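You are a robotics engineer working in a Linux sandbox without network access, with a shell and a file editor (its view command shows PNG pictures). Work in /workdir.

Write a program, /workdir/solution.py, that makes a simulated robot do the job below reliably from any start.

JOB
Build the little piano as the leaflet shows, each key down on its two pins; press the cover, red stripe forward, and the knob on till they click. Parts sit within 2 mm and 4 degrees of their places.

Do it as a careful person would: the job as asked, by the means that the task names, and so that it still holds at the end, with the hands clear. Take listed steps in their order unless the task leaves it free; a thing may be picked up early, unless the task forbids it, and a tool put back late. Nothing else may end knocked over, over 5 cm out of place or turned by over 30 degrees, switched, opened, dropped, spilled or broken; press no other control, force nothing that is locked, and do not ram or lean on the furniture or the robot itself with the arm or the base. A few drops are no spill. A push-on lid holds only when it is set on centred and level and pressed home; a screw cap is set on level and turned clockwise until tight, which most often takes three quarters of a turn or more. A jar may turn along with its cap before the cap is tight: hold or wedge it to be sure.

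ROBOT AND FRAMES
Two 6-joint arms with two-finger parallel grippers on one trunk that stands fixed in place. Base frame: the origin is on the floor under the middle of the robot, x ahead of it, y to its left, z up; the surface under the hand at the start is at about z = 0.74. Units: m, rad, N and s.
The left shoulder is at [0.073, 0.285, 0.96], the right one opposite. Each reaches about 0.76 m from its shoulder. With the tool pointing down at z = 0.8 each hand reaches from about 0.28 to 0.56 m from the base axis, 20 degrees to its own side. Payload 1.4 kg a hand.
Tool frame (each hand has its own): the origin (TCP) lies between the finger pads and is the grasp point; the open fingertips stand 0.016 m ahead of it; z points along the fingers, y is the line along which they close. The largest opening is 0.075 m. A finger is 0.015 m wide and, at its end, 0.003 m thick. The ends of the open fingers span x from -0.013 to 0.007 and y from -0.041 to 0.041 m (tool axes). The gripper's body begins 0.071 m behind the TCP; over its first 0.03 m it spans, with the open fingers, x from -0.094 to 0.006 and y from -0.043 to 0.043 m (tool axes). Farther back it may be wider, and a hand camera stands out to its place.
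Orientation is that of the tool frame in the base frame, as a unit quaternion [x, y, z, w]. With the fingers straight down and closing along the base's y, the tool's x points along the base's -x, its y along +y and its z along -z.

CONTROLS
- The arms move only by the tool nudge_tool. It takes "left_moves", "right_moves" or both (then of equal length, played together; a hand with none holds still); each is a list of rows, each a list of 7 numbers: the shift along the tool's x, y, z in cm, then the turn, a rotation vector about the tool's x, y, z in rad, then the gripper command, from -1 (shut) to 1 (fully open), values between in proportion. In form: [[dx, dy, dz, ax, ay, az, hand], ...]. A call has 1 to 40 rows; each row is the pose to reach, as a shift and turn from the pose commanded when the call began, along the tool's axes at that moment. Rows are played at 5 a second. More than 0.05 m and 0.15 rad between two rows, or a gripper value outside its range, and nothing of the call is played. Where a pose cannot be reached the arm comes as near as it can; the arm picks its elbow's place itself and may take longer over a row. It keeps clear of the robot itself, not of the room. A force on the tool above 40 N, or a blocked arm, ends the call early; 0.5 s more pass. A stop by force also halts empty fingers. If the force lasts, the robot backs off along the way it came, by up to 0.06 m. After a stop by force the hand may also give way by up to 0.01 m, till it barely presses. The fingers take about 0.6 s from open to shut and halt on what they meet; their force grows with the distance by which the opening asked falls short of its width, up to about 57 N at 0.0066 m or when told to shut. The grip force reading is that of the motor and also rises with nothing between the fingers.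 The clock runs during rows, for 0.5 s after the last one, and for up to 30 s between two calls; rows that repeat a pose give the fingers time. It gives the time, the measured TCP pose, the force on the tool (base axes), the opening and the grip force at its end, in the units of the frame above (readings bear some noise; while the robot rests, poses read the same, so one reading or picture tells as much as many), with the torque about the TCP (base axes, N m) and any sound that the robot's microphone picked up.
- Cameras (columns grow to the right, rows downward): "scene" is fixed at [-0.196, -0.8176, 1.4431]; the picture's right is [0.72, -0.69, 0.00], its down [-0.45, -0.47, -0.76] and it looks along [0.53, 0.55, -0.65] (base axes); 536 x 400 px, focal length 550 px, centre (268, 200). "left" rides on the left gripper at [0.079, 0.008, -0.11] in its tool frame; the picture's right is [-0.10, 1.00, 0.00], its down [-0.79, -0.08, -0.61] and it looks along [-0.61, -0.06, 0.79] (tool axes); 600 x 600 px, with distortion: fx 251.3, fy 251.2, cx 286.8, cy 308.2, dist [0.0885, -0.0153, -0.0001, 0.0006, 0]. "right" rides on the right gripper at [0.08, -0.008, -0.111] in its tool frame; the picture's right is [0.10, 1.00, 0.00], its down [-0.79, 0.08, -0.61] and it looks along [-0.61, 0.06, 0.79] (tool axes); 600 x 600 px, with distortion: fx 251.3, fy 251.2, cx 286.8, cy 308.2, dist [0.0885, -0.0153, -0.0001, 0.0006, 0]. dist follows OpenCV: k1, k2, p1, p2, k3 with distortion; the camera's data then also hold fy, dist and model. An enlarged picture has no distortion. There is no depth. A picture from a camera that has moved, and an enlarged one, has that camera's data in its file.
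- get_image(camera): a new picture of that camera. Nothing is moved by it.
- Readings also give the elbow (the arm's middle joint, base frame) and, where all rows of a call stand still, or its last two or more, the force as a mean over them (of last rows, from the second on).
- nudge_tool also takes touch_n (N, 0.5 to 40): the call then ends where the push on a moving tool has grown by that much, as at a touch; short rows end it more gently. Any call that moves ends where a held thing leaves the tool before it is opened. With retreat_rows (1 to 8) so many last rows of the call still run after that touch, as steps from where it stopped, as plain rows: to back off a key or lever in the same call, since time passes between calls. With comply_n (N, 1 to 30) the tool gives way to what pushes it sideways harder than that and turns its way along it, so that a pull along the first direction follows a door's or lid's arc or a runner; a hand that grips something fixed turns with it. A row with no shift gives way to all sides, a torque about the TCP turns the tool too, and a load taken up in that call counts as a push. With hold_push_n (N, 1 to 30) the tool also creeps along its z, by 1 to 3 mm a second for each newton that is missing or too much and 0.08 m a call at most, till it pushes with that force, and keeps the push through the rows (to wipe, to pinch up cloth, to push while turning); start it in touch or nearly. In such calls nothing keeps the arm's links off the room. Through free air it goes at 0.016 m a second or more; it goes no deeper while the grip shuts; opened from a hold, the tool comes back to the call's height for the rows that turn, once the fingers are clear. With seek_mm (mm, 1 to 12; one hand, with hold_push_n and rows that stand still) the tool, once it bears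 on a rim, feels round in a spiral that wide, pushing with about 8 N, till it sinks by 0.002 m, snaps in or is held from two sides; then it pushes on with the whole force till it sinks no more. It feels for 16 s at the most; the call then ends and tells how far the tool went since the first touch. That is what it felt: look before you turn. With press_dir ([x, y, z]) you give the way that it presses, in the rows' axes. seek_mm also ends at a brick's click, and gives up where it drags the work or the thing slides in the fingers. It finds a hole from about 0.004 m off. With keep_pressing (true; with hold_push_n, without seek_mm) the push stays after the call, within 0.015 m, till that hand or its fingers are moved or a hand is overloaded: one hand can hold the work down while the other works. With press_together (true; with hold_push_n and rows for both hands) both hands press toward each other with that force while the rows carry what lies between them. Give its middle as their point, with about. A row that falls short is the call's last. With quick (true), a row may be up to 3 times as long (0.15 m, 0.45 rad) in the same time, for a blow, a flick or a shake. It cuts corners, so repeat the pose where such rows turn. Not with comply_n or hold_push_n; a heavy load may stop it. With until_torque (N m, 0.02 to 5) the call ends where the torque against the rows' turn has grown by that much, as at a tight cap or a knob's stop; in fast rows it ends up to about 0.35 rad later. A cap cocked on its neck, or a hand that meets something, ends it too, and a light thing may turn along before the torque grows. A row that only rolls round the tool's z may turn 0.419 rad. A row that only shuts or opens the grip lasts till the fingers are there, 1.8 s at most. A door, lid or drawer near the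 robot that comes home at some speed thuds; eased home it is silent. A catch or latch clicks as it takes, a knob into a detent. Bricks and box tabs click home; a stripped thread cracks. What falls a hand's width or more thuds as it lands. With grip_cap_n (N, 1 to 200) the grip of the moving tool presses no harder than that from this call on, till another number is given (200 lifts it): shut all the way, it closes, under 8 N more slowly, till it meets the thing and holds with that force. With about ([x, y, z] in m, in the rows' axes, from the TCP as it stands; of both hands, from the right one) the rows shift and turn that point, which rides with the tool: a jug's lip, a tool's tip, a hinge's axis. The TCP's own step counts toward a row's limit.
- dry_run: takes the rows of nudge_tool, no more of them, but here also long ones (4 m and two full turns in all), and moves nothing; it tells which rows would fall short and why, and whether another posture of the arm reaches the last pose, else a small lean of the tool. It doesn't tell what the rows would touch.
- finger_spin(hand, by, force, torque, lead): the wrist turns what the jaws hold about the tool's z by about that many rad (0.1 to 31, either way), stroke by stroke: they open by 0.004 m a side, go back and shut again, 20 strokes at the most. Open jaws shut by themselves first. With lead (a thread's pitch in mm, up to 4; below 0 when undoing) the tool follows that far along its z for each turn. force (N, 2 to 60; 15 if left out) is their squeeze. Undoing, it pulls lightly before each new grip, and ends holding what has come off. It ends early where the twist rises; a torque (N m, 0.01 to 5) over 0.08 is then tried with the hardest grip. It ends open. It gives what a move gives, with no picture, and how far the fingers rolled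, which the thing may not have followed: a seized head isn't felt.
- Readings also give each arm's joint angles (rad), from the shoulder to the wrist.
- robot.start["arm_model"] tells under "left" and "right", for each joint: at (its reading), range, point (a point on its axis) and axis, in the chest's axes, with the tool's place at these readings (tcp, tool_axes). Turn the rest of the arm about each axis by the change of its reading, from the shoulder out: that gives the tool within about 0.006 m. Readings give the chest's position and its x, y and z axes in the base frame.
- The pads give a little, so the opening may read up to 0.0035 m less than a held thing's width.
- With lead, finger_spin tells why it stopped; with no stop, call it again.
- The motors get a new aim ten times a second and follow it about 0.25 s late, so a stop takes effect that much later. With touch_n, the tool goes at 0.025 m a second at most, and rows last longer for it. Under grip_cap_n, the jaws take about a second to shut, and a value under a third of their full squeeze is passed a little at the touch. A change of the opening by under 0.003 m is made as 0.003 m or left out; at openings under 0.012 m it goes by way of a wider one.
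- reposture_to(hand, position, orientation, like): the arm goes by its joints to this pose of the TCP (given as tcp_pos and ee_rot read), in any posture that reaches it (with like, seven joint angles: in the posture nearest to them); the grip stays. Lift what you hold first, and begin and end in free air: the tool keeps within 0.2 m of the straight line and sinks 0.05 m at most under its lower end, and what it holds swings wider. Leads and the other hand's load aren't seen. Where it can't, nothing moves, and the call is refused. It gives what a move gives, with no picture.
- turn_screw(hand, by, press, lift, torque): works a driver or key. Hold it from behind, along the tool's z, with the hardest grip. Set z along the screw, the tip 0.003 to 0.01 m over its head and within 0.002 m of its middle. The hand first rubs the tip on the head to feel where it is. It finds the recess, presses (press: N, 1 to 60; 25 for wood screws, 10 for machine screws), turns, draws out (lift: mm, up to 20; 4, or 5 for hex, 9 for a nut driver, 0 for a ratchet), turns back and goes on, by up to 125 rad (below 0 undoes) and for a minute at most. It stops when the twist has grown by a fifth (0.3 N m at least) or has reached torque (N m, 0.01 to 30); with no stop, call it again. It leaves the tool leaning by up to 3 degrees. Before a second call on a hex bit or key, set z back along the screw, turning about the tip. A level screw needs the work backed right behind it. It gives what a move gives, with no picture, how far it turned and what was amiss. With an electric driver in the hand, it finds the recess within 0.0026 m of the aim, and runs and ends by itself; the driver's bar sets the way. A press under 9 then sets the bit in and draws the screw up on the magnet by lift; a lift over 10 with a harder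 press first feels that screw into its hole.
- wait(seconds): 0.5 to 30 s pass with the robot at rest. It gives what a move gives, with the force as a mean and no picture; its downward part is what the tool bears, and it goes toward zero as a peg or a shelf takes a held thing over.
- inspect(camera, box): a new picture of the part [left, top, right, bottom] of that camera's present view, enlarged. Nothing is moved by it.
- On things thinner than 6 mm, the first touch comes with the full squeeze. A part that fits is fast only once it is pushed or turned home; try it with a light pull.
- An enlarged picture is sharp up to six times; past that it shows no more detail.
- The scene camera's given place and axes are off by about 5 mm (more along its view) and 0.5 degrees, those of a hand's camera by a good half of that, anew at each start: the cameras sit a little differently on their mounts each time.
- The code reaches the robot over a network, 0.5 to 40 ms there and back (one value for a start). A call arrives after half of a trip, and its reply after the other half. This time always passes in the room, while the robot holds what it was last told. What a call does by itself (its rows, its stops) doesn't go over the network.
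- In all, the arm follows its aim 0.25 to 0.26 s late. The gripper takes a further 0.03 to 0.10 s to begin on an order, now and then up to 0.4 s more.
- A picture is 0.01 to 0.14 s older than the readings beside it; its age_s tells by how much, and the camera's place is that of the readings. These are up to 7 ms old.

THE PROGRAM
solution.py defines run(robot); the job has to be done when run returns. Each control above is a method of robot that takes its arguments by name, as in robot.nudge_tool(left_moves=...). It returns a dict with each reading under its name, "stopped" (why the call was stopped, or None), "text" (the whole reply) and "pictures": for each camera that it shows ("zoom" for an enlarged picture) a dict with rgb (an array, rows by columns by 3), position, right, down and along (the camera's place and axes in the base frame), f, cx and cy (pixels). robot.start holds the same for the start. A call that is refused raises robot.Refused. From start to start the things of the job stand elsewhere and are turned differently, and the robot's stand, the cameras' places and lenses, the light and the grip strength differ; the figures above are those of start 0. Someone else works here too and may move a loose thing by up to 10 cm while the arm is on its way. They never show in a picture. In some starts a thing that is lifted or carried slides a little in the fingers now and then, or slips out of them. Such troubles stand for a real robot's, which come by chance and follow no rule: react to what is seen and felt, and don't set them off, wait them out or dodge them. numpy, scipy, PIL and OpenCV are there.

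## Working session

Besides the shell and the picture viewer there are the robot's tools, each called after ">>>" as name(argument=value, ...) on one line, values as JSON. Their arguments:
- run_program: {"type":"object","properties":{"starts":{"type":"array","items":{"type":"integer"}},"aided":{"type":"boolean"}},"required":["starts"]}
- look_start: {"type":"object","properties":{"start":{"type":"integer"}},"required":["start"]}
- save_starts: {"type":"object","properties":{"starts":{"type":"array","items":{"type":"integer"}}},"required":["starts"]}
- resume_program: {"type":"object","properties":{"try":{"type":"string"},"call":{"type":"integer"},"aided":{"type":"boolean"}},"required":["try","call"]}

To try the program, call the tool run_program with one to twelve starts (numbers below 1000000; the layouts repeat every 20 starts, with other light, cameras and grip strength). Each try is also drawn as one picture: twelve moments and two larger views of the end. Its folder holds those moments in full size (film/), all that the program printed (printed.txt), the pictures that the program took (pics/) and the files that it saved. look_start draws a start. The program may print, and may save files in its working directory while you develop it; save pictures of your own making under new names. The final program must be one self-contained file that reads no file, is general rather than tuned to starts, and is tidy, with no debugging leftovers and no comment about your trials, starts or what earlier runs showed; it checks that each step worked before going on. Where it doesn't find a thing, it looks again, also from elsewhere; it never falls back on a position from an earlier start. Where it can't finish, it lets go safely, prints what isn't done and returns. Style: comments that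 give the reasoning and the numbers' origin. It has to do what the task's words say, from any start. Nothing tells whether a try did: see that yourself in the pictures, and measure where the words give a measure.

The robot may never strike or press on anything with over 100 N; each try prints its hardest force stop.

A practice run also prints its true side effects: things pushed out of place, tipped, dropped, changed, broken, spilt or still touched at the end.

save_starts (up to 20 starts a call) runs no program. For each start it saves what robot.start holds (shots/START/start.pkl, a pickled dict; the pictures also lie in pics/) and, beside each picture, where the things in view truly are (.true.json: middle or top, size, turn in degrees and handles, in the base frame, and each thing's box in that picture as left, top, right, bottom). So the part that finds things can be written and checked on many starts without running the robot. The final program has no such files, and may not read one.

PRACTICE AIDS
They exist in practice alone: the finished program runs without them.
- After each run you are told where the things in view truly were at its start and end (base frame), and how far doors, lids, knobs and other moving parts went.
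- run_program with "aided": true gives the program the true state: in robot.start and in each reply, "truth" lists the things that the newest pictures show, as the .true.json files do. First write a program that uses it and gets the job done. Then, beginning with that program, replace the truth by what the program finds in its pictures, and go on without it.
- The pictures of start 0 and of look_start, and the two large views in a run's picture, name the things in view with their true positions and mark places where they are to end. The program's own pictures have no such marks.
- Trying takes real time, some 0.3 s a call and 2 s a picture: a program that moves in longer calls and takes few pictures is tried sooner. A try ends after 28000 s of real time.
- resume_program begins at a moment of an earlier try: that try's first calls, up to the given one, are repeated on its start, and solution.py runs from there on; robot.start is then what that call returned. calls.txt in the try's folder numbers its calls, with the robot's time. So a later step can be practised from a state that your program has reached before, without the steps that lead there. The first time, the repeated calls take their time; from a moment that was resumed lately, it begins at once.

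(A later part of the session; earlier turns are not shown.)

>>> run_program(starts=[410120,421301,432482,443563,454644,465725,476806,487987,498068,509149,511230,522311])

```text
start 410120: the program ran to its end; ended at 1052 s after 616 calls; force stops 0; side effects: none; picture: runs/094_start410120/film.png
truly, at the start (base frame, m): key bed middle [0.332, -0.132, 0.765], turned 173.0 degrees; c note key middle [0.272, 0.136, 0.752], turned 0.0 degrees; sharp key middle [0.367, -0.357, 0.758], turned -88.0 degrees; d note key middle [0.479, 0.14, 0.752], turned 2.0 degrees; sharp key middle [0.367, -0.403, 0.758], turned -91.0 degrees; e note key middle [0.22, 0.134, 0.752], turned 2.0 degrees; f note key middle [0.376, 0.138, 0.752], turned 3.0 degrees; sharp key middle [0.366, -0.449, 0.758], turned -90.0 degrees; g note key middle [0.324, 0.137, 0.752], turned 1.0 degrees; sharp key middle [0.366, -0.495, 0.758], turned -92.0 degrees; a note key middle [0.427, 0.139, 0.752], turned 0.0 degrees; sharp key middle [0.366, -0.541, 0.758], turned -89.0 degrees; b note key middle [0.219, -0.428, 0.752], turned 179.0 degrees; top c note key middle [0.271, -0.428, 0.752], turned -179.0 degrees; key cover middle [0.479, -0.449, 0.754], turned -90.0 degrees; volume knob middle [0.347, 0.262, 0.753], turned -89.0 degrees
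truly, at the end (base frame, m): key bed middle [0.284, -0.1, 0.765], turned -89.0 degrees; c note key middle [0.276, -0.034, 0.767], turned -89.0 degrees; sharp key middle [0.302, -0.112, 0.773], turned -89.0 degrees; d note key middle [0.277, -0.057, 0.767], turned -89.0 degrees; sharp key middle [0.303, -0.166, 0.773], turned -89.0 degrees; e note key middle [0.277, -0.081, 0.767], turned -89.0 degrees; f note key middle [0.278, -0.104, 0.767], turned -89.0 degrees; sharp key middle [0.301, -0.042, 0.773], turned -89.0 degrees; g note key middle [0.278, -0.128, 0.767], turned -89.0 degrees; sharp key middle [0.302, -0.071, 0.773], turned -89.0 degrees; a note key middle [0.279, -0.151, 0.767], turned -89.0 degrees; sharp key middle [0.303, -0.139, 0.773], turned -89.0 degrees; b note key middle [0.279, -0.175, 0.767], turned -89.0 degrees; top c note key middle [0.28, -0.198, 0.767], turned -89.0 degrees; key cover middle [0.356, -0.114, 0.788], turned -89.0 degrees; volume knob middle [0.263, 0.001, 0.788], turned -83.0 degrees
The piano is built.

start 421301: the program ran to its end; ended at 1073 s after 648 calls; force stops 0; side effects: none; picture: runs/094_start421301/film.png
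truly, at the start (base frame, m): key bed middle [0.304, -0.035, 0.765], turned 81.0 degrees; c note key middle [0.27, 0.238, 0.752], turned -1.0 degrees; sharp key middle [0.363, -0.248, 0.758], turned -88.0 degrees; d note key middle [0.478, 0.238, 0.752], turned 1.0 degrees; sharp key middle [0.363, -0.294, 0.758], turned -91.0 degrees; e note key middle [0.218, 0.238, 0.752], turned 1.0 degrees; f note key middle [0.374, 0.238, 0.752], turned 2.0 degrees; sharp key middle [0.363, -0.34, 0.758], turned -90.0 degrees; g note key middle [0.323, 0.248, 0.752], turned -3.0 degrees; sharp key middle [0.363, -0.386, 0.758], turned -92.0 degrees; a note key middle [0.426, 0.238, 0.752], turned -1.0 degrees; sharp key middle [0.294, -0.426, 0.758], turned 91.0 degrees; b note key middle [0.215, -0.32, 0.752], turned 179.0 degrees; top c note key middle [0.267, -0.32, 0.752], turned -179.0 degrees; key cover middle [0.475, -0.34, 0.754], turned -90.0 degrees; volume knob middle [0.348, 0.363, 0.753], turned -90.0 degrees
truly, at the end (base frame, m): key bed middle [0.292, -0.036, 0.765], turned -91.0 degrees; c note key middle [0.287, 0.03, 0.767], turned -91.0 degrees; sharp key middle [0.31, -0.008, 0.773], turned -91.0 degrees; d note key middle [0.286, 0.007, 0.767], turned -91.0 degrees; sharp key middle [0.309, -0.076, 0.773], turned -91.0 degrees; e note key middle [0.286, -0.016, 0.767], turned -91.0 degrees; f note key middle [0.286, -0.04, 0.767], turned -91.0 degrees; sharp key middle [0.31, -0.049, 0.773], turned -91.0 degrees; g note key middle [0.285, -0.064, 0.767], turned -91.0 degrees; sharp key middle [0.311, 0.02, 0.773], turned -91.0 degrees; a note key middle [0.284, -0.088, 0.767], turned -91.0 degrees; sharp key middle [0.309, -0.103, 0.773], turned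 -91.0 degrees; b note key middle [0.284, -0.111, 0.767], turned -91.0 degrees; top c note key middle [0.283, -0.134, 0.767], turned -91.0 degrees; key cover middle [0.363, -0.053, 0.788], turned -91.0 degrees; volume knob middle [0.275, 0.066, 0.788], turned -104.0 degrees
The piano is built.

start 432482: the program ran to its end; ended at 1079 s after 654 calls; force stops 0; side effects: none; picture: runs/094_start432482/film.png
truly, at the start (base frame, m): key bed middle [0.421, -0.09, 0.765], turned -149.0 degrees; c note key middle [0.374, 0.207, 0.752], turned -3.0 degrees; sharp key middle [0.462, -0.298, 0.758], turned -88.0 degrees; d note key middle [0.582, 0.201, 0.752], turned -1.0 degrees; sharp key middle [0.462, -0.344, 0.758], turned -91.0 degrees; e note key middle [0.322, 0.208, 0.752], turned -1.0 degrees; f note key middle [0.478, 0.204, 0.752], turned 0.0 degrees; sharp key middle [0.463, -0.39, 0.758], turned -90.0 degrees; g note key middle [0.426, 0.205, 0.752], turned -2.0 degrees; sharp key middle [0.462, -0.436, 0.758], turned -92.0 degrees; a note key middle [0.53, 0.202, 0.752], turned -3.0 degrees; sharp key middle [0.462, -0.482, 0.758], turned -89.0 degrees; b note key middle [0.315, -0.37, 0.752], turned 179.0 degrees; top c note key middle [0.367, -0.37, 0.752], turned -179.0 degrees; key cover middle [0.575, -0.39, 0.754], turned -90.0 degrees; volume knob middle [0.515, 0.32, 0.753], turned -7.0 degrees
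truly, at the end (base frame, m): key bed middle [0.378, -0.045, 0.765], turned -86.0 degrees; c note key middle [0.368, 0.021, 0.767], turned -86.0 degrees; sharp key middle [0.401, -0.11, 0.773], turned -86.0 degrees; d note key middle [0.369, -0.002, 0.767], turned -86.0 degrees; sharp key middle [0.399, -0.083, 0.773], turned -86.0 degrees; e note key middle [0.371, -0.026, 0.767], turned -86.0 degrees; f note key middle [0.373, -0.049, 0.767], turned -86.0 degrees; sharp key middle [0.397, -0.056, 0.773], turned -86.0 degrees; g note key middle [0.374, -0.072, 0.767], turned -86.0 degrees; sharp key middle [0.393, 0.013, 0.773], turned -86.0 degrees; a note key middle [0.375, -0.096, 0.767], turned -86.0 degrees; sharp key middle [0.395, -0.015, 0.773], turned -86.0 degrees; b note key middle [0.377, -0.12, 0.767], turned -86.0 degrees; top c note key middle [0.379, -0.143, 0.767], turned -86.0 degrees; key cover middle [0.451, -0.056, 0.788], turned -86.0 degrees; volume knob middle [0.353, 0.055, 0.788], turned -7.0 degrees
The piano is built.

start 443563: the program ran to its end; ended at 1332 s after 796 calls; force stops 0; side effects: none; picture: runs/094_start443563/film.png
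truly, at the start (base frame, m): key bed middle [0.472, 0.038, 0.765], turned -14.0 degrees; c note key middle [0.367, 0.34, 0.752], turned -4.0 degrees; sharp key middle [0.46, -0.149, 0.758], turned -85.0 degrees; d note key middle [0.574, 0.328, 0.752], turned -2.0 degrees; sharp key middle [0.462, -0.195, 0.758], turned -88.0 degrees; e note key middle [0.315, 0.343, 0.752], turned -2.0 degrees; f note key middle [0.47, 0.334, 0.752], turned -1.0 degrees; sharp key middle [0.465, -0.224, 0.758], turned 95.0 degrees; g note key middle [0.418, 0.337, 0.752], turned -3.0 degrees; sharp key middle [0.467, -0.287, 0.758], turned -89.0 degrees; a note key middle [0.454, 0.467, 0.752], turned 87.0 degrees; sharp key middle [0.469, -0.333, 0.758], turned -86.0 degrees; b note key middle [0.316, -0.229, 0.752], turned -178.0 degrees; top c note key middle [0.364, -0.272, 0.752], turned 180.0 degrees; key cover middle [0.577, -0.235, 0.754], turned -87.0 degrees; volume knob middle [0.582, 0.441, 0.753], turned -39.0 degrees
truly, at the end (base frame, m): key bed middle [0.376, 0.022, 0.765], turned -89.0 degrees; c note key middle [0.369, 0.088, 0.767], turned -89.0 degrees; sharp key middle [0.394, 0.079, 0.773], turned -89.0 degrees; d note key middle [0.369, 0.064, 0.767], turned -89.0 degrees; sharp key middle [0.394, 0.05, 0.773], turned -89.0 degrees; e note key middle [0.37, 0.041, 0.767], turned -89.0 degrees; f note key middle [0.37, 0.018, 0.767], turned -89.0 degrees; sharp key middle [0.396, -0.045, 0.773], turned -89.0 degrees; g note key middle [0.37, -0.007, 0.767], turned -89.0 degrees; sharp key middle [0.395, -0.018, 0.773], turned -89.0 degrees; a note key middle [0.37, -0.03, 0.767], turned -89.0 degrees; sharp key middle [0.395, 0.009, 0.773], turned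 -89.0 degrees; b note key middle [0.371, -0.053, 0.767], turned -89.0 degrees; top c note key middle [0.371, -0.077, 0.767], turned -89.0 degrees; key cover middle [0.448, 0.007, 0.788], turned -89.0 degrees; volume knob middle [0.356, 0.123, 0.788], turned -55.0 degrees
The piano is built.

start 454644: the program ran to its end; ended at 1166 s after 674 calls; force stops 0; side effects: none; picture: runs/094_start454644/film.png
truly, at the start (base frame, m): key bed middle [0.439, -0.056, 0.765], turned -3.0 degrees; c note key middle [0.419, 0.246, 0.752], turned -2.0 degrees; sharp key middle [0.514, -0.258, 0.758], turned -89.0 degrees; d note key middle [0.627, 0.243, 0.752], turned 0.0 degrees; sharp key middle [0.514, -0.304, 0.758], turned -92.0 degrees; e note key middle [0.367, 0.247, 0.752], turned 0.0 degrees; f note key middle [0.523, 0.245, 0.752], turned 1.0 degrees; sharp key middle [0.513, -0.35, 0.758], turned -91.0 degrees; g note key middle [0.471, 0.245, 0.752], turned -1.0 degrees; sharp key middle [0.512, -0.396, 0.758], turned -93.0 degrees; a note key middle [0.575, 0.244, 0.752], turned -2.0 degrees; sharp key middle [0.512, -0.442, 0.758], turned -90.0 degrees; b note key middle [0.366, -0.328, 0.752], turned 178.0 degrees; top c note key middle [0.418, -0.328, 0.752], turned -180.0 degrees; key cover middle [0.625, -0.351, 0.754], turned -91.0 degrees; volume knob middle [0.499, 0.37, 0.753], turned -91.0 degrees
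truly, at the end (base frame, m): key bed middle [0.42, -0.024, 0.765], turned -91.0 degrees; c note key middle [0.415, 0.043, 0.767], turned -91.0 degrees; sharp key middle [0.438, -0.037, 0.773], turned -91.0 degrees; d note key middle [0.414, 0.019, 0.767], turned -91.0 degrees; sharp key middle [0.437, -0.063, 0.773], turned -91.0 degrees; e note key middle [0.414, -0.004, 0.767], turned -91.0 degrees; f note key middle [0.413, -0.028, 0.767], turned -91.0 degrees; sharp key middle [0.437, -0.09, 0.773], turned -91.0 degrees; g note key middle [0.413, -0.052, 0.767], turned -91.0 degrees; sharp key middle [0.439, 0.033, 0.773], turned -91.0 degrees; a note key middle [0.413, -0.075, 0.767], turned -91.0 degrees; sharp key middle [0.439, 0.005, 0.773], turned -91.0 degrees; b note key middle [0.412, -0.099, 0.767], turned -91.0 degrees; top c note key middle [0.412, -0.122, 0.767], turned -91.0 degrees; key cover middle [0.491, -0.04, 0.788], turned -91.0 degrees; volume knob middle [0.402, 0.078, 0.788], turned -103.0 degrees
The piano is built.

start 465725: the program ran to its end; ended at 1074 s after 639 calls; force stops 0; side effects: none; picture: runs/094_start465725/film.png
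truly, at the start (base frame, m): key bed middle [0.398, 0.016, 0.765], turned -95.0 degrees; c note key middle [0.314, 0.307, 0.752], turned -2.0 degrees; sharp key middle [0.413, -0.198, 0.758], turned -88.0 degrees; d note key middle [0.522, 0.303, 0.752], turned 0.0 degrees; sharp key middle [0.413, -0.244, 0.758], turned -91.0 degrees; e note key middle [0.262, 0.308, 0.752], turned 0.0 degrees; f note key middle [0.418, 0.305, 0.752], turned 1.0 degrees; sharp key middle [0.413, -0.29, 0.758], turned -90.0 degrees; g note key middle [0.37, 0.342, 0.752], turned 2.0 degrees; sharp key middle [0.413, -0.336, 0.758], turned -92.0 degrees; a note key middle [0.47, 0.304, 0.752], turned -2.0 degrees; sharp key middle [0.413, -0.382, 0.758], turned -89.0 degrees; b note key middle [0.265, -0.27, 0.752], turned 179.0 degrees; top c note key middle [0.317, -0.27, 0.752], turned -179.0 degrees; key cover middle [0.525, -0.29, 0.754], turned -90.0 degrees; volume knob middle [0.47, 0.42, 0.753], turned 56.0 degrees
truly, at the end (base frame, m): key bed middle [0.329, -0.021, 0.765], turned -89.0 degrees; c note key middle [0.322, 0.045, 0.767], turned -89.0 degrees; sharp key middle [0.349, -0.087, 0.773], turned -89.0 degrees; d note key middle [0.322, 0.022, 0.767], turned -89.0 degrees; sharp key middle [0.347, 0.008, 0.773], turned -89.0 degrees; e note key middle [0.323, -0.001, 0.767], turned -89.0 degrees; f note key middle [0.323, -0.025, 0.767], turned -89.0 degrees; sharp key middle [0.348, -0.06, 0.773], turned -89.0 degrees; g note key middle [0.323, -0.049, 0.767], turned -89.0 degrees; sharp key middle [0.346, 0.036, 0.773], turned -89.0 degrees; a note key middle [0.324, -0.073, 0.767], turned -89.0 degrees; sharp key middle [0.348, -0.033, 0.773], turned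 -89.0 degrees; b note key middle [0.324, -0.096, 0.767], turned -89.0 degrees; top c note key middle [0.325, -0.119, 0.767], turned -89.0 degrees; key cover middle [0.401, -0.035, 0.788], turned -89.0 degrees; volume knob middle [0.309, 0.08, 0.788], turned 40.0 degrees
The piano is built.

start 476806: the program ran to its end; ended at 1225 s after 723 calls; force stops 1, the hardest at 40 N; side effects: none; picture: runs/094_start476806/film.png
truly, at the start (base frame, m): key bed middle [0.335, 0.064, 0.765], turned -84.0 degrees; c note key middle [0.274, 0.35, 0.752], turned -4.0 degrees; sharp key middle [0.385, -0.138, 0.758], turned 73.0 degrees; d note key middle [0.482, 0.34, 0.752], turned -2.0 degrees; sharp key middle [0.363, -0.194, 0.758], turned -91.0 degrees; e note key middle [0.222, 0.352, 0.752], turned -2.0 degrees; f note key middle [0.394, 0.428, 0.753], turned -3.0 degrees; sharp key middle [0.382, -0.245, 0.758], turned -91.0 degrees; g note key middle [0.326, 0.347, 0.752], turned -3.0 degrees; sharp key middle [0.363, -0.286, 0.758], turned -92.0 degrees; a note key middle [0.43, 0.343, 0.752], turned -4.0 degrees; sharp key middle [0.363, -0.332, 0.758], turned -89.0 degrees; b note key middle [0.215, -0.22, 0.752], turned 179.0 degrees; top c note key middle [0.271, -0.272, 0.752], turned 180.0 degrees; key cover middle [0.475, -0.24, 0.754], turned -90.0 degrees; volume knob middle [0.474, 0.451, 0.753], turned 73.0 degrees
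truly, at the end (base frame, m): key bed middle [0.277, 0.044, 0.765], turned -87.0 degrees; c note key middle [0.268, 0.109, 0.767], turned -87.0 degrees; sharp key middle [0.299, -0.022, 0.773], turned -87.0 degrees; d note key middle [0.269, 0.087, 0.767], turned -87.0 degrees; sharp key middle [0.296, 0.032, 0.773], turned -87.0 degrees; e note key middle [0.27, 0.063, 0.767], turned -87.0 degrees; f note key middle [0.271, 0.039, 0.767], turned -87.0 degrees; sharp key middle [0.297, 0.005, 0.773], turned -87.0 degrees; g note key middle [0.272, 0.016, 0.767], turned -87.0 degrees; sharp key middle [0.293, 0.101, 0.773], turned -87.0 degrees; a note key middle [0.273, -0.007, 0.767], turned -87.0 degrees; sharp key middle [0.294, 0.073, 0.773], turned -87.0 degrees; b note key middle [0.274, -0.031, 0.767], turned -87.0 degrees; top c note key middle [0.276, -0.055, 0.767], turned -87.0 degrees; key cover middle [0.349, 0.032, 0.788], turned -87.0 degrees; volume knob middle [0.253, 0.144, 0.788], turned 54.0 degrees
The piano is built.

start 487987: the program ran to its end; ended at 1073 s after 642 calls; force stops 0; side effects: none; picture: runs/094_start487987/film.png
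truly, at the start (base frame, m): key bed middle [0.475, 0.01, 0.765], turned -97.0 degrees; c note key middle [0.367, 0.283, 0.752], turned -1.0 degrees; sharp key middle [0.461, -0.21, 0.758], turned -87.0 degrees; d note key middle [0.58, 0.353, 0.752], turned -173.0 degrees; sharp key middle [0.462, -0.256, 0.758], turned -90.0 degrees; e note key middle [0.315, 0.283, 0.752], turned 1.0 degrees; f note key middle [0.471, 0.283, 0.752], turned 2.0 degrees; sharp key middle [0.463, -0.302, 0.758], turned -89.0 degrees; g note key middle [0.419, 0.283, 0.752], turned 0.0 degrees; sharp key middle [0.464, -0.348, 0.758], turned -91.0 degrees; a note key middle [0.523, 0.283, 0.752], turned -1.0 degrees; sharp key middle [0.465, -0.394, 0.758], turned -88.0 degrees; b note key middle [0.311, -0.261, 0.752], turned 8.0 degrees; top c note key middle [0.367, -0.284, 0.752], turned -178.0 degrees; key cover middle [0.575, -0.3, 0.754], turned -89.0 degrees; volume knob middle [0.445, 0.408, 0.753], turned -90.0 degrees
truly, at the end (base frame, m): key bed middle [0.374, -0.004, 0.765], turned -91.0 degrees; c note key middle [0.369, 0.063, 0.767], turned -91.0 degrees; sharp key middle [0.391, -0.071, 0.773], turned -91.0 degrees; d note key middle [0.369, 0.038, 0.767], turned -91.0 degrees; sharp key middle [0.391, -0.044, 0.773], turned -91.0 degrees; e note key middle [0.368, 0.015, 0.767], turned -91.0 degrees; f note key middle [0.368, -0.008, 0.767], turned -91.0 degrees; sharp key middle [0.394, 0.053, 0.773], turned -91.0 degrees; g note key middle [0.367, -0.032, 0.767], turned -91.0 degrees; sharp key middle [0.393, 0.024, 0.773], turned -91.0 degrees; a note key middle [0.367, -0.055, 0.767], turned -91.0 degrees; sharp key middle [0.392, -0.017, 0.773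], turned -91.0 degrees; b note key middle [0.366, -0.079, 0.767], turned -91.0 degrees; top c note key middle [0.366, -0.102, 0.767], turned -91.0 degrees; key cover middle [0.445, -0.021, 0.788], turned -91.0 degrees; volume knob middle [0.358, 0.098, 0.788], turned -109.0 degrees
The piano is built.

start 498068: the program ran to its end; ended at 1043 s after 632 calls; force stops 0; side effects: none; picture: runs/094_start498068/film.png
truly, at the start (base frame, m): key bed middle [0.405, 0.003, 0.765], turned -17.0 degrees; c note key middle [0.32, 0.288, 0.752], turned -1.0 degrees; sharp key middle [0.417, -0.207, 0.758], turned -87.0 degrees; d note key middle [0.528, 0.288, 0.752], turned 1.0 degrees; sharp key middle [0.417, -0.253, 0.758], turned -90.0 degrees; e note key middle [0.268, 0.288, 0.752], turned 1.0 degrees; f note key middle [0.424, 0.288, 0.752], turned 2.0 degrees; sharp key middle [0.418, -0.299, 0.758], turned -89.0 degrees; g note key middle [0.372, 0.288, 0.752], turned 0.0 degrees; sharp key middle [0.418, -0.345, 0.758], turned -91.0 degrees; a note key middle [0.476, 0.288, 0.752], turned -1.0 degrees; sharp key middle [0.419, -0.391, 0.758], turned -88.0 degrees; b note key middle [0.27, -0.281, 0.752], turned 180.0 degrees; top c note key middle [0.322, -0.28, 0.752], turned -178.0 degrees; key cover middle [0.53, -0.298, 0.754], turned -89.0 degrees; volume knob middle [0.398, 0.413, 0.753], turned -90.0 degrees
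truly, at the end (base frame, m): key bed middle [0.338, -0.016, 0.765], turned -90.0 degrees; c note key middle [0.333, 0.051, 0.767], turned -91.0 degrees; sharp key middle [0.356, -0.055, 0.773], turned -91.0 degrees; d note key middle [0.332, 0.027, 0.767], turned -90.0 degrees; sharp key middle [0.357, 0.041, 0.773], turned -91.0 degrees; e note key middle [0.332, 0.004, 0.767], turned -90.0 degrees; f note key middle [0.332, -0.02, 0.767], turned -91.0 degrees; sharp key middle [0.356, -0.082, 0.773], turned -90.0 degrees; g note key middle [0.332, -0.043, 0.767], turned -90.0 degrees; sharp key middle [0.357, 0.013, 0.773], turned -90.0 degrees; a note key middle [0.331, -0.067, 0.767], turned -90.0 degrees; sharp key middle [0.356, -0.028, 0.773], turned -91.0 degrees; b note key middle [0.331, -0.09, 0.767], turned -91.0 degrees; top c note key middle [0.331, -0.113, 0.767], turned -90.0 degrees; key cover middle [0.409, -0.032, 0.788], turned -90.0 degrees; volume knob middle [0.32, 0.086, 0.788], turned -110.0 degrees
The piano is built.

start 509149: the program ran to its end; ended at 1012 s after 646 calls; force stops 0; side effects: none; picture: runs/094_start509149/film.png
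truly, at the start (base frame, m): key bed middle [0.341, -0.075, 0.765], turned -91.0 degrees; c note key middle [0.32, 0.188, 0.752], turned -1.0 degrees; sharp key middle [0.414, -0.294, 0.758], turned -86.0 degrees; d note key middle [0.528, 0.188, 0.752], turned 1.0 degrees; sharp key middle [0.416, -0.34, 0.758], turned -89.0 degrees; e note key middle [0.268, 0.188, 0.752], turned 1.0 degrees; f note key middle [0.424, 0.188, 0.752], turned 2.0 degrees; sharp key middle [0.417, -0.386, 0.758], turned -88.0 degrees; g note key middle [0.372, 0.188, 0.752], turned 0.0 degrees; sharp key middle [0.419, -0.432, 0.758], turned -90.0 degrees; a note key middle [0.476, 0.188, 0.752], turned -1.0 degrees; sharp key middle [0.42, -0.478, 0.758], turned -87.0 degrees; b note key middle [0.269, -0.371, 0.752], turned -179.0 degrees; top c note key middle [0.321, -0.369, 0.752], turned -177.0 degrees; key cover middle [0.53, -0.382, 0.754], turned -88.0 degrees; volume knob middle [0.398, 0.313, 0.753], turned -90.0 degrees
truly, at the end (base frame, m): key bed middle [0.331, -0.057, 0.765], turned -89.0 degrees; c note key middle [0.324, 0.009, 0.767], turned -89.0 degrees; sharp key middle [0.351, -0.123, 0.773], turned -89.0 degrees; d note key middle [0.324, -0.014, 0.767], turned -89.0 degrees; sharp key middle [0.35, -0.07, 0.773], turned -89.0 degrees; e note key middle [0.325, -0.038, 0.767], turned -89.0 degrees; f note key middle [0.325, -0.062, 0.767], turned -89.0 degrees; sharp key middle [0.349, -0.029, 0.773], turned -89.0 degrees; g note key middle [0.325, -0.085, 0.767], turned -89.0 degrees; sharp key middle [0.35, -0.096, 0.773], turned -89.0 degrees; a note key middle [0.326, -0.109, 0.767], turned -89.0 degrees; sharp key middle [0.349, 0.0, 0.773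], turned -89.0 degrees; b note key middle [0.326, -0.132, 0.767], turned -89.0 degrees; top c note key middle [0.327, -0.155, 0.767], turned -89.0 degrees; key cover middle [0.403, -0.072, 0.788], turned -89.0 degrees; volume knob middle [0.311, 0.044, 0.788], turned -92.0 degrees
The piano is built.

start 511230: the program ran to its end; ended at 1061 s after 649 calls; force stops 0; side effects: none; picture: runs/094_start511230/film.png
truly, at the start (base frame, m): key bed middle [0.467, -0.033, 0.765], turned 1.0 degrees; c note key middle [0.37, 0.238, 0.752], turned -1.0 degrees; sharp key middle [0.474, -0.255, 0.758], turned -89.0 degrees; d note key middle [0.578, 0.238, 0.752], turned 1.0 degrees; sharp key middle [0.473, -0.301, 0.758], turned -92.0 degrees; e note key middle [0.318, 0.238, 0.752], turned 1.0 degrees; f note key middle [0.474, 0.238, 0.752], turned 2.0 degrees; sharp key middle [0.471, -0.347, 0.758], turned -91.0 degrees; g note key middle [0.422, 0.238, 0.752], turned 0.0 degrees; sharp key middle [0.468, -0.409, 0.758], turned 88.0 degrees; a note key middle [0.526, 0.238, 0.752], turned -1.0 degrees; sharp key middle [0.469, -0.439, 0.758], turned -90.0 degrees; b note key middle [0.324, -0.324, 0.752], turned 178.0 degrees; top c note key middle [0.376, -0.325, 0.752], turned 180.0 degrees; key cover middle [0.584, -0.35, 0.754], turned -91.0 degrees; volume knob middle [0.527, 0.367, 0.753], turned 24.0 degrees
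truly, at the end (base frame, m): key bed middle [0.373, -0.006, 0.765], turned -92.0 degrees; c note key middle [0.369, 0.061, 0.767], turned -91.0 degrees; sharp key middle [0.39, -0.046, 0.773], turned -91.0 degrees; d note key middle [0.367, 0.037, 0.767], turned -92.0 degrees; sharp key middle [0.392, 0.023, 0.773], turned -92.0 degrees; e note key middle [0.367, 0.013, 0.767], turned -91.0 degrees; f note key middle [0.367, -0.01, 0.767], turned -91.0 degrees; sharp key middle [0.391, -0.019, 0.773], turned -92.0 degrees; g note key middle [0.366, -0.033, 0.767], turned -91.0 degrees; sharp key middle [0.389, -0.073, 0.773], turned -92.0 degrees; a note key middle [0.365, -0.057, 0.767], turned -91.0 degrees; sharp key middle [0.393, 0.051, 0.773], turned -91.0 degrees; b note key middle [0.364, -0.081, 0.767], turned -92.0 degrees; top c note key middle [0.364, -0.104, 0.767], turned -92.0 degrees; key cover middle [0.444, -0.024, 0.788], turned -92.0 degrees; volume knob middle [0.357, 0.096, 0.788], turned 15.0 degrees
The piano is built.

start 522311: the program ran to its end; ended at 1140 s after 682 calls; force stops 0; side effects: none; picture: runs/094_start522311/film.png
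truly, at the start (base frame, m): key bed middle [0.509, -0.026, 0.765], turned 164.0 degrees; c note key middle [0.425, 0.235, 0.752], turned 1.0 degrees; sharp key middle [0.512, -0.248, 0.758], turned -88.0 degrees; d note key middle [0.633, 0.241, 0.752], turned 3.0 degrees; sharp key middle [0.512, -0.294, 0.758], turned -91.0 degrees; e note key middle [0.373, 0.233, 0.752], turned 3.0 degrees; f note key middle [0.529, 0.238, 0.752], turned 4.0 degrees; sharp key middle [0.513, -0.34, 0.758], turned -90.0 degrees; g note key middle [0.477, 0.236, 0.752], turned 2.0 degrees; sharp key middle [0.512, -0.386, 0.758], turned -92.0 degrees; a note key middle [0.581, 0.239, 0.752], turned 1.0 degrees; sharp key middle [0.512, -0.432, 0.758], turned -89.0 degrees; b note key middle [0.365, -0.32, 0.752], turned 179.0 degrees; top c note key middle [0.417, -0.32, 0.752], turned -179.0 degrees; key cover middle [0.625, -0.34, 0.754], turned -90.0 degrees; volume knob middle [0.633, 0.363, 0.753], turned 146.0 degrees
truly, at the end (base frame, m): key bed middle [0.431, -0.039, 0.765], turned -90.0 degrees; c note key middle [0.425, 0.027, 0.767], turned -90.0 degrees; sharp key middle [0.449, -0.079, 0.773], turned -90.0 degrees; d note key middle [0.424, 0.004, 0.767], turned -90.0 degrees; sharp key middle [0.449, -0.052, 0.773], turned -90.0 degrees; e note key middle [0.424, -0.02, 0.767], turned -90.0 degrees; f note key middle [0.425, -0.044, 0.767], turned -90.0 degrees; sharp key middle [0.449, -0.106, 0.773], turned -90.0 degrees; g note key middle [0.424, -0.067, 0.767], turned -90.0 degrees; sharp key middle [0.449, 0.018, 0.773], turned -90.0 degrees; a note key middle [0.425, -0.09, 0.767], turned -90.0 degrees; sharp key middle [0.449, -0.011, 0.773],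 turned -90.0 degrees; b note key middle [0.424, -0.114, 0.767], turned -90.0 degrees; top c note key middle [0.425, -0.138, 0.767], turned -90.0 degrees; key cover middle [0.502, -0.055, 0.788], turned -90.0 degrees; volume knob middle [0.412, 0.062, 0.788], turned 140.0 degrees
The piano is built.
```

```bash
cd /workdir; cat dev/x76.py; ls runs/094_start476806; head -5 runs/094_start476806/calls.txt; cat runs/094_start476806/printed.txt
```

```text
import glob, re
for d in sorted(glob.glob('/workdir/runs/07[56]_*')):
    rows=[l.split() for l in open(d+'/calls.txt')]
    kinds=''.join({'nudge_tool':'n','get_image':'G','inspect':'z','reposture_to':'R'}.get(r[3],'?') for r in rows)
    t=[float(r[1]) for r in rows]
    out=[]
    for m in re.finditer('R+',kinds):
        i=m.start()
        out.append('%d(t%.0f,%.1fs)%s'%(i+1,t[i],t[i-1]-t[i-2],kinds[m.end():m.end()+16]))
    print(d.split('/')[-1],len(rows)); 
    for o in out: print('     ',o)
calls.txt
film
film.png
pics
printed.txt
solution.py
1 2.3 s nudge_tool
2 4.6 s nudge_tool
3 4.6 s get_image
4 9.4 s nudge_tool
5 12.6 s nudge_tool
The piano is built.
```

View /workdir/runs/094_start476806/film.png

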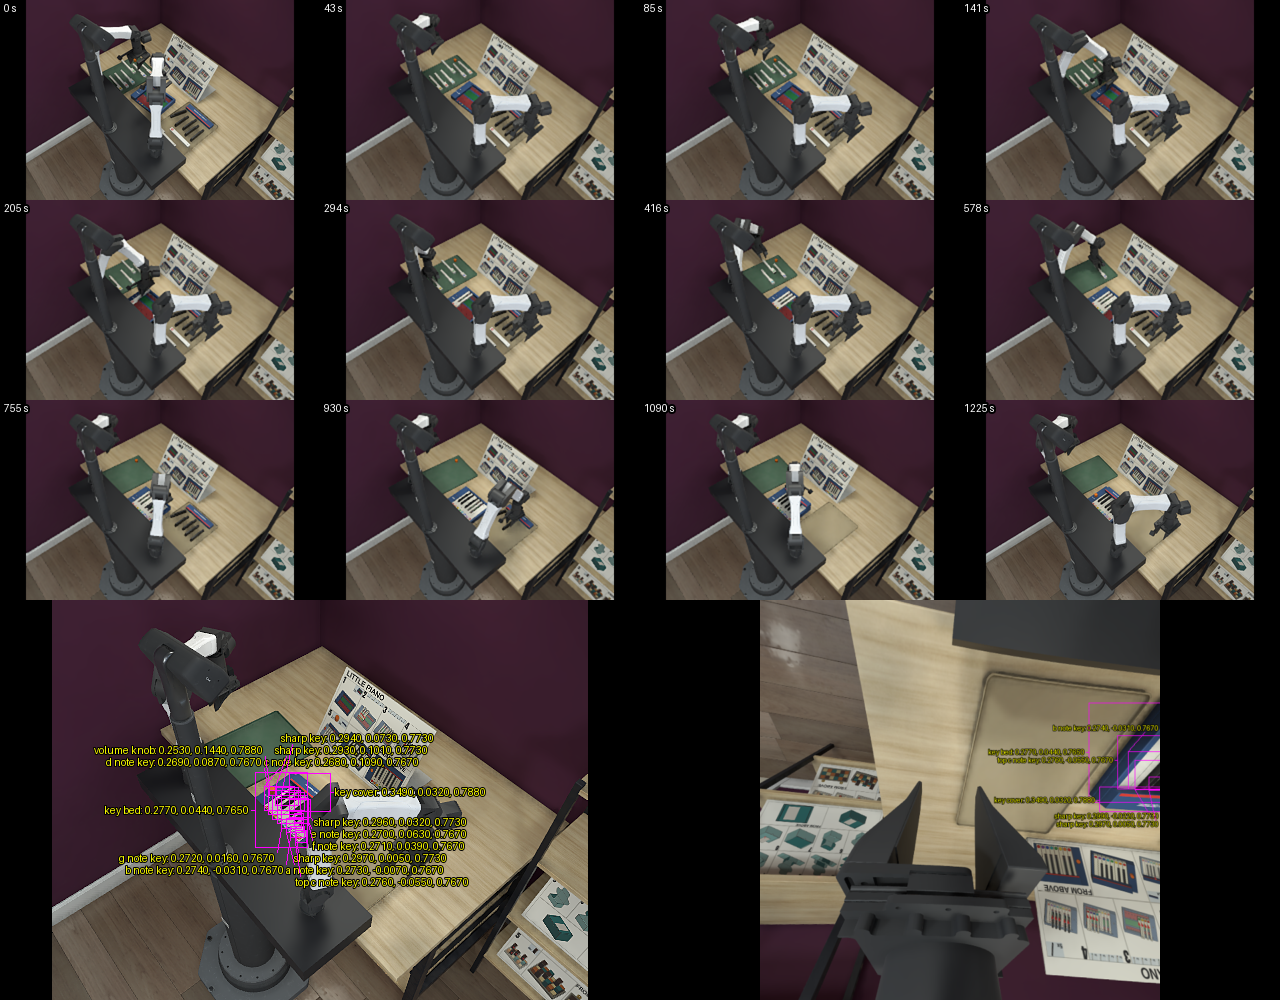

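```bash
cd /workdir; sed -i "s#07\[56\]_\*#094_*#" dev/x76.py; python3 dev/x76.py
```

```text
094_start410120 616
      577(t987,5.4s)nnnnnnGznGznnnnn
      609(t1040,4.9s)nnnnnn
094_start421301 648
      126(t195,2.4s)nRRnnnnnnnGnnGnn
      129(t197,0.8s)nnnnnnnGnnGnnnnn
      604(t995,5.2s)nnnnnnGznGznnnnn
      641(t1061,6.0s)nnnnnn
094_start432482 654
      559(t894,1.3s)nnnnnGnGnGnGnGnG
      615(t1013,5.3s)nnnnnnGznGznnnnn
      647(t1067,6.0s)nnnnnn
094_start443563 796
      751(t1252,5.3s)nnnnnnGznGznnnnn
      789(t1321,5.1s)nnnnnn
094_start454644 674
      607(t1054,5.9s)GznnGznGznnGznGz
      626(t1088,6.1s)GznRRnnnnnnGznGz
      631(t1100,9.6s)nnnnnnGznGznnnnn
      662(t1148,6.3s)GznRRnnnnnn
      667(t1154,4.9s)nnnnnn
094_start465725 639
      595(t997,5.4s)nnnnnnGznGznnnnn
      632(t1063,5.0s)nnnnnn
094_start476806 723
      272(t437,2.7s)nnnnnnnGznGznnnG
      396(t645,4.7s)nGznnGznnRRnnnnn
      407(t660,1.5s)nnnnnGznnGznGznG
      671(t1099,5.2s)nnnnnnGznGznnnnn
      716(t1213,7.4s)nnnnnn
094_start487987 642
      583(t975,1.2s)nnnnnGznnGznnGzn
      604(t1011,5.4s)nnnnnnGznGznnnnn
      635(t1062,6.1s)nnnnnn
094_start498068 632
      594(t981,3.3s)nnnnnnGznGznnnnn
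      625(t1032,6.2s)nnnnnn
094_start509149 646
      602(t935,5.3s)nnnnnnGznGznnnnn
      634(t993,7.9s)GznRRnnnnnn
      639(t1000,6.0s)nnnnnn
094_start511230 649
      610(t995,5.4s)nnnnnnGznGznnnnn
      642(t1050,6.1s)nnnnnn
094_start522311 682
      332(t535,0.9s)nnnnnGznnGznnnnG
      624(t1028,6.8s)nnnnnnnnRRnnnnnn
      634(t1049,4.5s)nnnnnnnRRnnnnnGz
      643(t1071,4.5s)nnnnnGznGznnnnnn
      675(t1128,6.1s)nnnnnn
```

```bash
cd /workdir; cat src/e_arm.py
```

```text
# ----------------------------------------------------------------------------------------
# The arms
# ----------------------------------------------------------------------------------------

# Link lengths and joint ranges as robot.start["arm_model"] gives them. Both arms are counted
# alike here: joint 1 is the bearing of the arm's plane, joint 6 is 0 with the camera inward.
SHOULDER_OUT, UPPER_ARM, FOREARM, ELBOW_OUT, WRIST = 20., 264., 245., 60.1, 74.
HAND = (43.8, 0., 166.3)
LOW = np.array([-2.5, -1.53, 0.04, -1.53, -1.53, -2.05])
HIGH = np.array([2.5, 2.05, 3.05, 1.53, 1.53, 2.05])
FORE = math.hypot(FOREARM, ELBOW_OUT)
# The hand cameras' design places in the tool frame.
MOUNT = {"left": twist([80.05, 7.8, -111.5, -28.45 * DEG, -31.38 * DEG, 91.75 * DEG]),
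         "right": twist([80.05, -7.8, -111.5, -30.58 * DEG, -27.75 * DEG, 81.07 * DEG])}
FULL_OPENING = 75.
CLEAR_HEIGHT = LEVEL + 100      # for the TCP: a held part then passes 15 mm over the finished piano
# How far each joint's command can move before the joint follows (rad), from its lag in slow moves.
DEAD_BAND = np.array([8, 24, 12, 12, 11, 11]) * 1e-3
SIDEWAYS = np.array([1, 0, 0, 0, -1, 1])        # joints that a lift does not move; so signed, they cancel
# The robot keeps these outmost points of a hand off its platform and its shoulder's column.
# Points and limits were fitted to the answers of dry_run, and hold within about 15 mm.
HAND_HULL = np.array([(x, side * y, z) for x, y, z in ((-108, 52, -56), (-16, 74, -89), (103, 0, -119), (0, 35, 5))
                      for side in (-1, 1)])
PLATFORM_FRONT, PLATFORM_TOP, COLUMN_RADIUS, COLUMN_TOP = 150., 870., 43., 1046.


class Slipped(Exception):
    """The held part has left the fingers."""


class Arm:
    def __init__(self, robot, side):
        self.robot, self.side, self.partner = robot, side, None
        start, model = robot.start, robot.start["arm_model"][side]
        chest = 1000 * np.array(start["chest position"])
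        self.base = chest + 1000 * np.array([*model["point"][0][:2], model["point"][1][2]])
        self.offsets = np.zeros(6)          # true joint angles less the motors' readings
        self.mount = MOUNT[side].copy()
        self.sag = np.zeros(6)              # what the commands need beyond the dead bands
        self.grip = 1.
        self.part = self.grasp = None       # what it holds, and the tool's pose in that part's frame
        self.gripped = 0.                   # the opening at which it took hold
        self.clicks, self.halted = 0, False
        self.note(start)
        self.command = self.read.copy()

    # -- kinematics

    def forward(self, q):
        return (shift(*self.base) @ turn(z=q[0]) @ shift(SHOULDER_OUT) @ turn(y=q[1])
                @ shift(z=UPPER_ARM) @ turn(y=q[2]) @ shift(-ELBOW_OUT, 0, FOREARM) @ turn(y=q[3])
                @ shift(z=WRIST) @ turn(x=-q[4]) @ turn(z=q[5]) @ shift(*HAND))

    def solve(self, T):
        """Joint angles (elbow up) for a tool pose, and the shoulder's distance from joint 4."""
        x, z = T[:3, 0], T[:3, 2]
        wrist = T[:3, 3] - HAND[0] * x - HAND[2] * z - self.base
        q1 = math.atan2(wrist[1], wrist[0])
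        c, s = math.cos(q1), math.sin(q1)
        lean = math.atan2(c * z[0] + s * z[1], z[2]) % (2 * math.pi)
        out = math.hypot(wrist[0], wrist[1]) - WRIST * math.sin(lean) - SHOULDER_OUT
        up = wrist[2] - WRIST * math.cos(lean)
        span = math.hypot(out, up)
        L = min(max(span, 20.), UPPER_ARM + FORE - 1e-3)
        q2 = math.atan2(out, up) - math.acos((UPPER_ARM ** 2 + L * L - FORE ** 2) / (2 * UPPER_ARM * L))
        q3 = (math.acos((L * L - UPPER_ARM ** 2 - FORE ** 2) / (2 * UPPER_ARM * FORE))
              + math.atan2(ELBOW_OUT, FOREARM))
        q5 = math.asin(min(1., max(-1., c * z[1] - s * z[0])))
        u = (c * math.cos(lean), s * math.cos(lean), -math.sin(lean))
        y = T[:3, 1]
        q6 = math.atan2(-(y[0] * u[0] + y[1] * u[1] + y[2] * u[2]), x[0] * u[0] + x[1] * u[1] + x[2] * u[2])
        return np.array([q1, q2, q3, lean - q2 - q3, q5, q6]), span

    def joints(self, T):
        """The motor angles that truly bring the tool to T."""
        return self.solve(T)[0] - self.offsets

    def clearance(self, T):
        """The gap between the hand at T and the robot's own body."""
        x, y, z = apply(T, HAND_HULL).T
        column = np.maximum(np.hypot(x - self.base[0], y - self.base[1]) - COLUMN_RADIUS, z - COLUMN_TOP)
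        return min(column.min(), np.maximum(x - PLATFORM_FRONT, z - PLATFORM_TOP).min())

    def margin(self, T):
        """How much room the arm has to spare at T: 1 is plenty, below 0 is out of reach."""
        q, span = self.solve(T)
        q = q - self.offsets
        to_stop = min((q - LOW).min(), (HIGH - q).min())
        # The arm is straight at a span of 516 mm; 0.06 rad are kept for the joints' sag and dead band.
        return min((510 - span) / 45, (to_stop - 0.06) / 0.2, (self.clearance(T) + 20) / 45)

    def raised(self, T, height):
        """T lifted straight up to height, or as far as the arm can follow."""
        lifts = [dz for dz in np.linspace(height - T[2, 3], 0, 6) if dz > 3 and self.margin(shift(z=dz) @ T) > 0]
        return shift(z=lifts[0]) @ T if lifts else T

    def viewpoint(self, point, distance, roll=0., slant=0., least_lean=0.):
        """A pose within reach that has point in the middle of the picture's free half.

        The tool leans outward as little as it can; roll turns the picture and slant looks from
        one side. None if there is no such pose.
        """
        bearing = math.atan2(point[1] - self.base[1], point[0] - self.base[0])
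        sight = self.mount[:3, 3] + distance * unit([-0.25, 0, 1])
        for lean in np.arange(least_lean, 1., 0.07):
            T = (flat(*point, bearing) @ turn(y=math.pi - lean) @ turn(x=slant) @ turn(z=roll)
                 @ shift(*-sight))
            if self.margin(T) > 0.3:
                return T
        return None

    # -- readings

    def note(self, reply):
        side = self.side
        self.read = pose(Rotation.from_quat(reply[side + "_ee_rot"]).as_matrix(),
                         1000 * np.array(reply[side + "_tcp_pos"]))
        self.q = self.solve(self.read)[0]
        self.width = 1000 * reply[side + "_grip_width"]
        self.reply = reply
        return reply

    @property
    def tool(self):
        return self.forward(self.q + self.offsets)

    @property
    def camera(self):
        return self.tool @ self.mount

    @property
    def load(self):
        return [(self.part.shape, self.tool @ inv(self.grasp))] if self.part else []

    def picture(self):
        return Picture(self.robot.get_image(camera=self.side)["pictures"][self.side])

    def enlarged(self, window):
        reply = self.robot.inspect(camera=self.side, box=[int(v) for v in window])
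        return Picture(reply["pictures"]["zoom"])

    # -- moves

    def play(self, path, **options):
        """Runs through a list of motor angles; steps are divided to keep within a row's 50 mm and 0.15 rad."""
        poses, q0 = [self.command], self.solve(self.command)[0]
        for q in np.clip(path, LOW, HIGH):
            step = untwist(inv(poses[-1]) @ self.forward(q))
            rows = math.ceil(max(np.linalg.norm(step[:3]) / 44, np.linalg.norm(step[3:]) / 0.135, 0.5))
            poses += [self.forward(q0 + (q - q0) * (i + 1) / rows) for i in range(rows)]
            q0 = q
        for i in range(1, len(poses), 40):
            rows = [[*map(float, untwist(inv(self.command) @ T) * [.1, .1, .1, 1, 1, 1]), self.grip]
                    for T in poses[i:i + 40]]
            reply = self.note(self.robot.nudge_tool(**{self.side + "_moves": rows}, **options))
            self.command = poses[i:i + 40][-1]
            if 'short' in reply['text'] or reply['stopped'] or reply.get('heard'): log('PLAY', self.side, reply['stopped'], reply.get('heard'), self.width, [l[-90:] for l in reply['text'].split('\n') if 'short' in l])  #D
            self.clicks += "snap" in str(reply.get("heard")) or "click" in str(reply.get("heard"))
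            self.halted = bool(reply["stopped"]) or "out of reach" in reply["text"]
            if self.halted or "hold_push_n" in options:
                self.resume()
                self.partner.note(self.reply)       # a stop resets the commands of both arms
                log('   partner', self.partner.side, brief(inv(self.partner.command) @ self.partner.read))  #D
                self.partner.resume()
            if self.part and self.width < self.gripped - 4:
                raise Slipped
            if self.halted:
                break

    def move(self, T, step=40.):
        """Goes to T by the joints, but never below the straight line; step is a row's length."""
        q0, q1 = self.solve(self.command)[0], self.joints(T)
        A, B = self.forward(q0), self.forward(q1)
        rows = math.ceil(max(1.1 * np.linalg.norm(B[:3, 3] - A[:3, 3]) / step,
                             np.abs(q1 - q0).max() / 0.11, 1))
        path = []
        for t in np.arange(1, rows + 1) / rows:
            P = self.forward(q0 + t * (q1 - q0))
            P[2, 3] = max(P[2, 3], A[2, 3] + t * (B[2, 3] - A[2, 3]))
            path.append(self.solve(P)[0])
        self.play(path + [q1])

    def land(self, T, rise=14.):
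        """Comes down onto T from a little above it.

        The joints stick and slip, so that small corrections fail. Arriving slowly, each joint
        from the same side every time, brings the tool within about a millimetre, and what is
        left over is learnt for the next landing.
        """
        q = self.joints(T)
        up = self.joints(shift(z=rise) @ T) - q
        side = np.where(SIDEWAYS, SIDEWAYS, np.sign(up))
        way = side * np.maximum(np.abs(up), 0.014)
        end = q + self.sag - side * DEAD_BAND
        path = [end + way + 2 * side * DEAD_BAND] * 3
        path += [end + way * np.where(SIDEWAYS, max(0, 1.5 * t - 0.5), t) for t in np.linspace(1, 0, 13)]
        self.play(path + [end])
        if not self.halted:
            self.sag = np.clip(self.sag + 0.6 * (q - self.q), -0.03, 0.03)

    def settle(self, T, points, tolerance, tries=5):
        """Lands on T until the readings put the tool's points within tolerance (sideways, in height)."""
        for _ in range(tries):
            self.land(T)
            errors = apply(self.tool, points) - apply(T, points)
            log('   land', errors.ravel(), self.sag * 1e3, round(self.solve(T)[1]))  #D
            aside, above = np.linalg.norm(errors[:, :2], axis=1).max(), errors[:, 2].mean()
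            if self.halted or aside < tolerance[0] and abs(above) < tolerance[1]:
                break

    def glide(self, T, step=2.):
        """Goes straight on to T; each joint that has to move is led by its dead band."""
        q, start = self.joints(T), self.tool
        moving = np.abs(q - self.q) > 0.003
        held, lead = self.solve(self.command)[0], self.sag + np.sign(q - self.q) * DEAD_BAND
        way = untwist(inv(start) @ T)
        rows = math.ceil(max(2, np.linalg.norm(way[:3]) / step, np.linalg.norm(way[3:]) / 0.025))
        path = [np.where(moving, self.joints(blend(start, T, i / rows)) + lead, held) for i in range(rows + 1)]
        self.play(path + path[-1:])

    def jaws(self, opening):
        self.grip = float(np.clip(2 * opening / FULL_OPENING - 1, -1, 1))
        self.play([self.solve(self.command)[0]] * 4)

    def take(self, part, grasp):
        """Shuts the fingers on a part; False if there is nothing between them."""
        self.jaws(0)
        self.part, self.grasp, self.gripped = part if self.width > 6 else None, grasp, self.width
        return self.part is not None

    def press(self, force, **options):
        """Pushes straight down with force for four seconds."""
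        down = [float(v) for v in -self.tool[2, :3]]
        self.play([self.solve(self.command)[0]] * 20, hold_push_n=force, press_dir=down, **options)

    def resume(self):
        """Makes the command known again after a stop or a press has changed it.

        Close to the robot's body, the pose where the arm stands may be refused.
        """
        self.command = self.read.copy()
        for T in (self.read, shift(20, 0, 20) @ self.read, shift(60, 0, 40) @ self.read):
            with suppress(self.robot.Refused):
                self.note(self.robot.reposture_to(
                    hand=self.side, position=[float(v) for v in T[:3, 3] / 1000],
                    orientation=[float(v) for v in Rotation.from_matrix(T[:3, :3]).as_quat()],
                    like=[float(v) for v in self.reply[self.side + "_joint angles"]]))
                self.command = T
                return
```

```bash
cd /workdir; cat > /tmp/probe.py <<'EOF'
def run(robot):
    s = robot.start
    print(s.get("stopped"), '|', s.get("heard"))
    print(s.get("text", "")[:1200])
EOF
cp /tmp/probe.py solution.py; sed -n '265,275p;388,410p' runs/094_start476806/calls.txt
```

```text
265 420.1 s nudge_tool
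266 422.8 s nudge_tool
267 425.5 s nudge_tool
268 428.4 s nudge_tool
269 431.0 s nudge_tool
270 433.6 s nudge_tool
271 436.3 s nudge_tool
272 437.0 s reposture_to
273 437.7 s reposture_to
274 440.2 s nudge_tool
275 441.6 s nudge_tool
388 626.8 s nudge_tool
389 629.4 s nudge_tool
390 630.9 s nudge_tool
391 633.6 s nudge_tool
392 635.5 s nudge_tool
393 636.4 s nudge_tool
394 640.0 s nudge_tool
395 644.7 s nudge_tool
396 645.4 s reposture_to
397 646.1 s reposture_to
398 647.6 s nudge_tool
399 647.7 s get_image
400 647.7 s inspect
401 651.7 s nudge_tool
402 655.6 s nudge_tool
403 655.6 s get_image
404 655.6 s inspect
405 657.8 s nudge_tool
406 659.3 s nudge_tool
407 660.0 s reposture_to
408 660.7 s reposture_to
409 662.2 s nudge_tool
410 664.5 s nudge_tool
```

>>> resume_program(try="094_start476806", call=395)

```text
start 476806: the program ran to its end; ended at 645 s after 0 calls; force stops 1, the hardest at 40 N; side effects: none; picture: runs/095_start476806/film.png
truly, at the start (base frame, m): key bed middle [0.335, 0.064, 0.765], turned -84.0 degrees; c note key middle [0.274, 0.35, 0.752], turned -4.0 degrees; sharp key middle [0.385, -0.138, 0.758], turned 73.0 degrees; d note key middle [0.482, 0.34, 0.752], turned -2.0 degrees; sharp key middle [0.363, -0.194, 0.758], turned -91.0 degrees; e note key middle [0.222, 0.352, 0.752], turned -2.0 degrees; f note key middle [0.394, 0.428, 0.753], turned -3.0 degrees; sharp key middle [0.382, -0.245, 0.758], turned -91.0 degrees; g note key middle [0.326, 0.347, 0.752], turned -3.0 degrees; sharp key middle [0.363, -0.286, 0.758], turned -92.0 degrees; a note key middle [0.43, 0.343, 0.752], turned -4.0 degrees; sharp key middle [0.363, -0.332, 0.758], turned -89.0 degrees; b note key middle [0.215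, -0.22, 0.752], turned 179.0 degrees; top c note key middle [0.271, -0.272, 0.752], turned 180.0 degrees; key cover middle [0.475, -0.24, 0.754], turned -90.0 degrees; volume knob middle [0.474, 0.451, 0.753], turned 73.0 degrees
truly, at the end (base frame, m): key bed middle [0.277, 0.044, 0.765], turned -87.0 degrees; c note key middle [0.268, 0.11, 0.767], turned -87.0 degrees; sharp key middle [0.385, -0.138, 0.758], turned 73.0 degrees; d note key middle [0.268, 0.086, 0.767], turned -87.0 degrees; sharp key middle [0.363, -0.194, 0.758], turned -91.0 degrees; e note key middle [0.27, 0.063, 0.767], turned -87.0 degrees; f note key middle [0.271, 0.039, 0.767], turned -87.0 degrees; sharp key middle [0.382, -0.245, 0.758], turned -91.0 degrees; g note key middle [0.272, 0.016, 0.767], turned -87.0 degrees; sharp key middle [0.363, -0.286, 0.758], turned -92.0 degrees; a note key middle [0.273, -0.007, 0.767], turned -87.0 degrees; sharp key middle [0.363, -0.332, 0.758], turned -89.0 degrees; b note key middle [0.215, -0.22, 0.752], turned 179.0 degrees; top c note key middle [0.271, -0.272, 0.752], turned 180.0 degrees; key cover middle [0.475, -0.24, 0.754], turned -90.0 degrees; volume knob middle [0.478, 0.441, 0.753], turned 71.0 degrees
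None | None
t: 644.7
left_tcp_pos: [0.2499, 0.4294, 0.9803]
left_ee_rot: [0.012, 1.0, -0.016, -0.024]
left_wrist_force: [1.7, 0.3, 0.4]
left_moment: [0.03, 0.01, 0.02]
left_grip_width: 0.0
left_grip_force: 37.8
left_joint angles: [-0.504, 0.031, 0.0, 1.803, 1.365, 1.566, -0.529]
left_elbow: [0.085, 0.3141, 1.224]
right_tcp_pos: [0.212, -0.2347, 0.824]
right_ee_rot: [0.711, 0.699, -0.045, -0.058]
right_wrist_force: [1.9, -0.4, -0.1]
right_moment: [-0.05, -0.01, 0.02]
right_grip_width: 0.075
right_grip_force: 0.1
right_joint angles: [0.101, -0.099, 0.0, 2.608, 0.778, 1.536, 1.684]
right_elbow: [0.054, -0.3009, 1.223]
right hand out of reach, approached as far as the arm can: row 21 (row 21: the arm would meet the robot's body; short by 0.004 m and 0.035 rad)
right joints allow a turn about the tool's z of: [0.0, -3.142]
chest position: [-0.0, 0.0002, 0.9599]
chest axes: [[1.0, 0.0, 0.0], [0.0, 1.0, 0.0], [0.0, 0.0, 1.0]]
stops so far: 1, the hardest at 40 N
```

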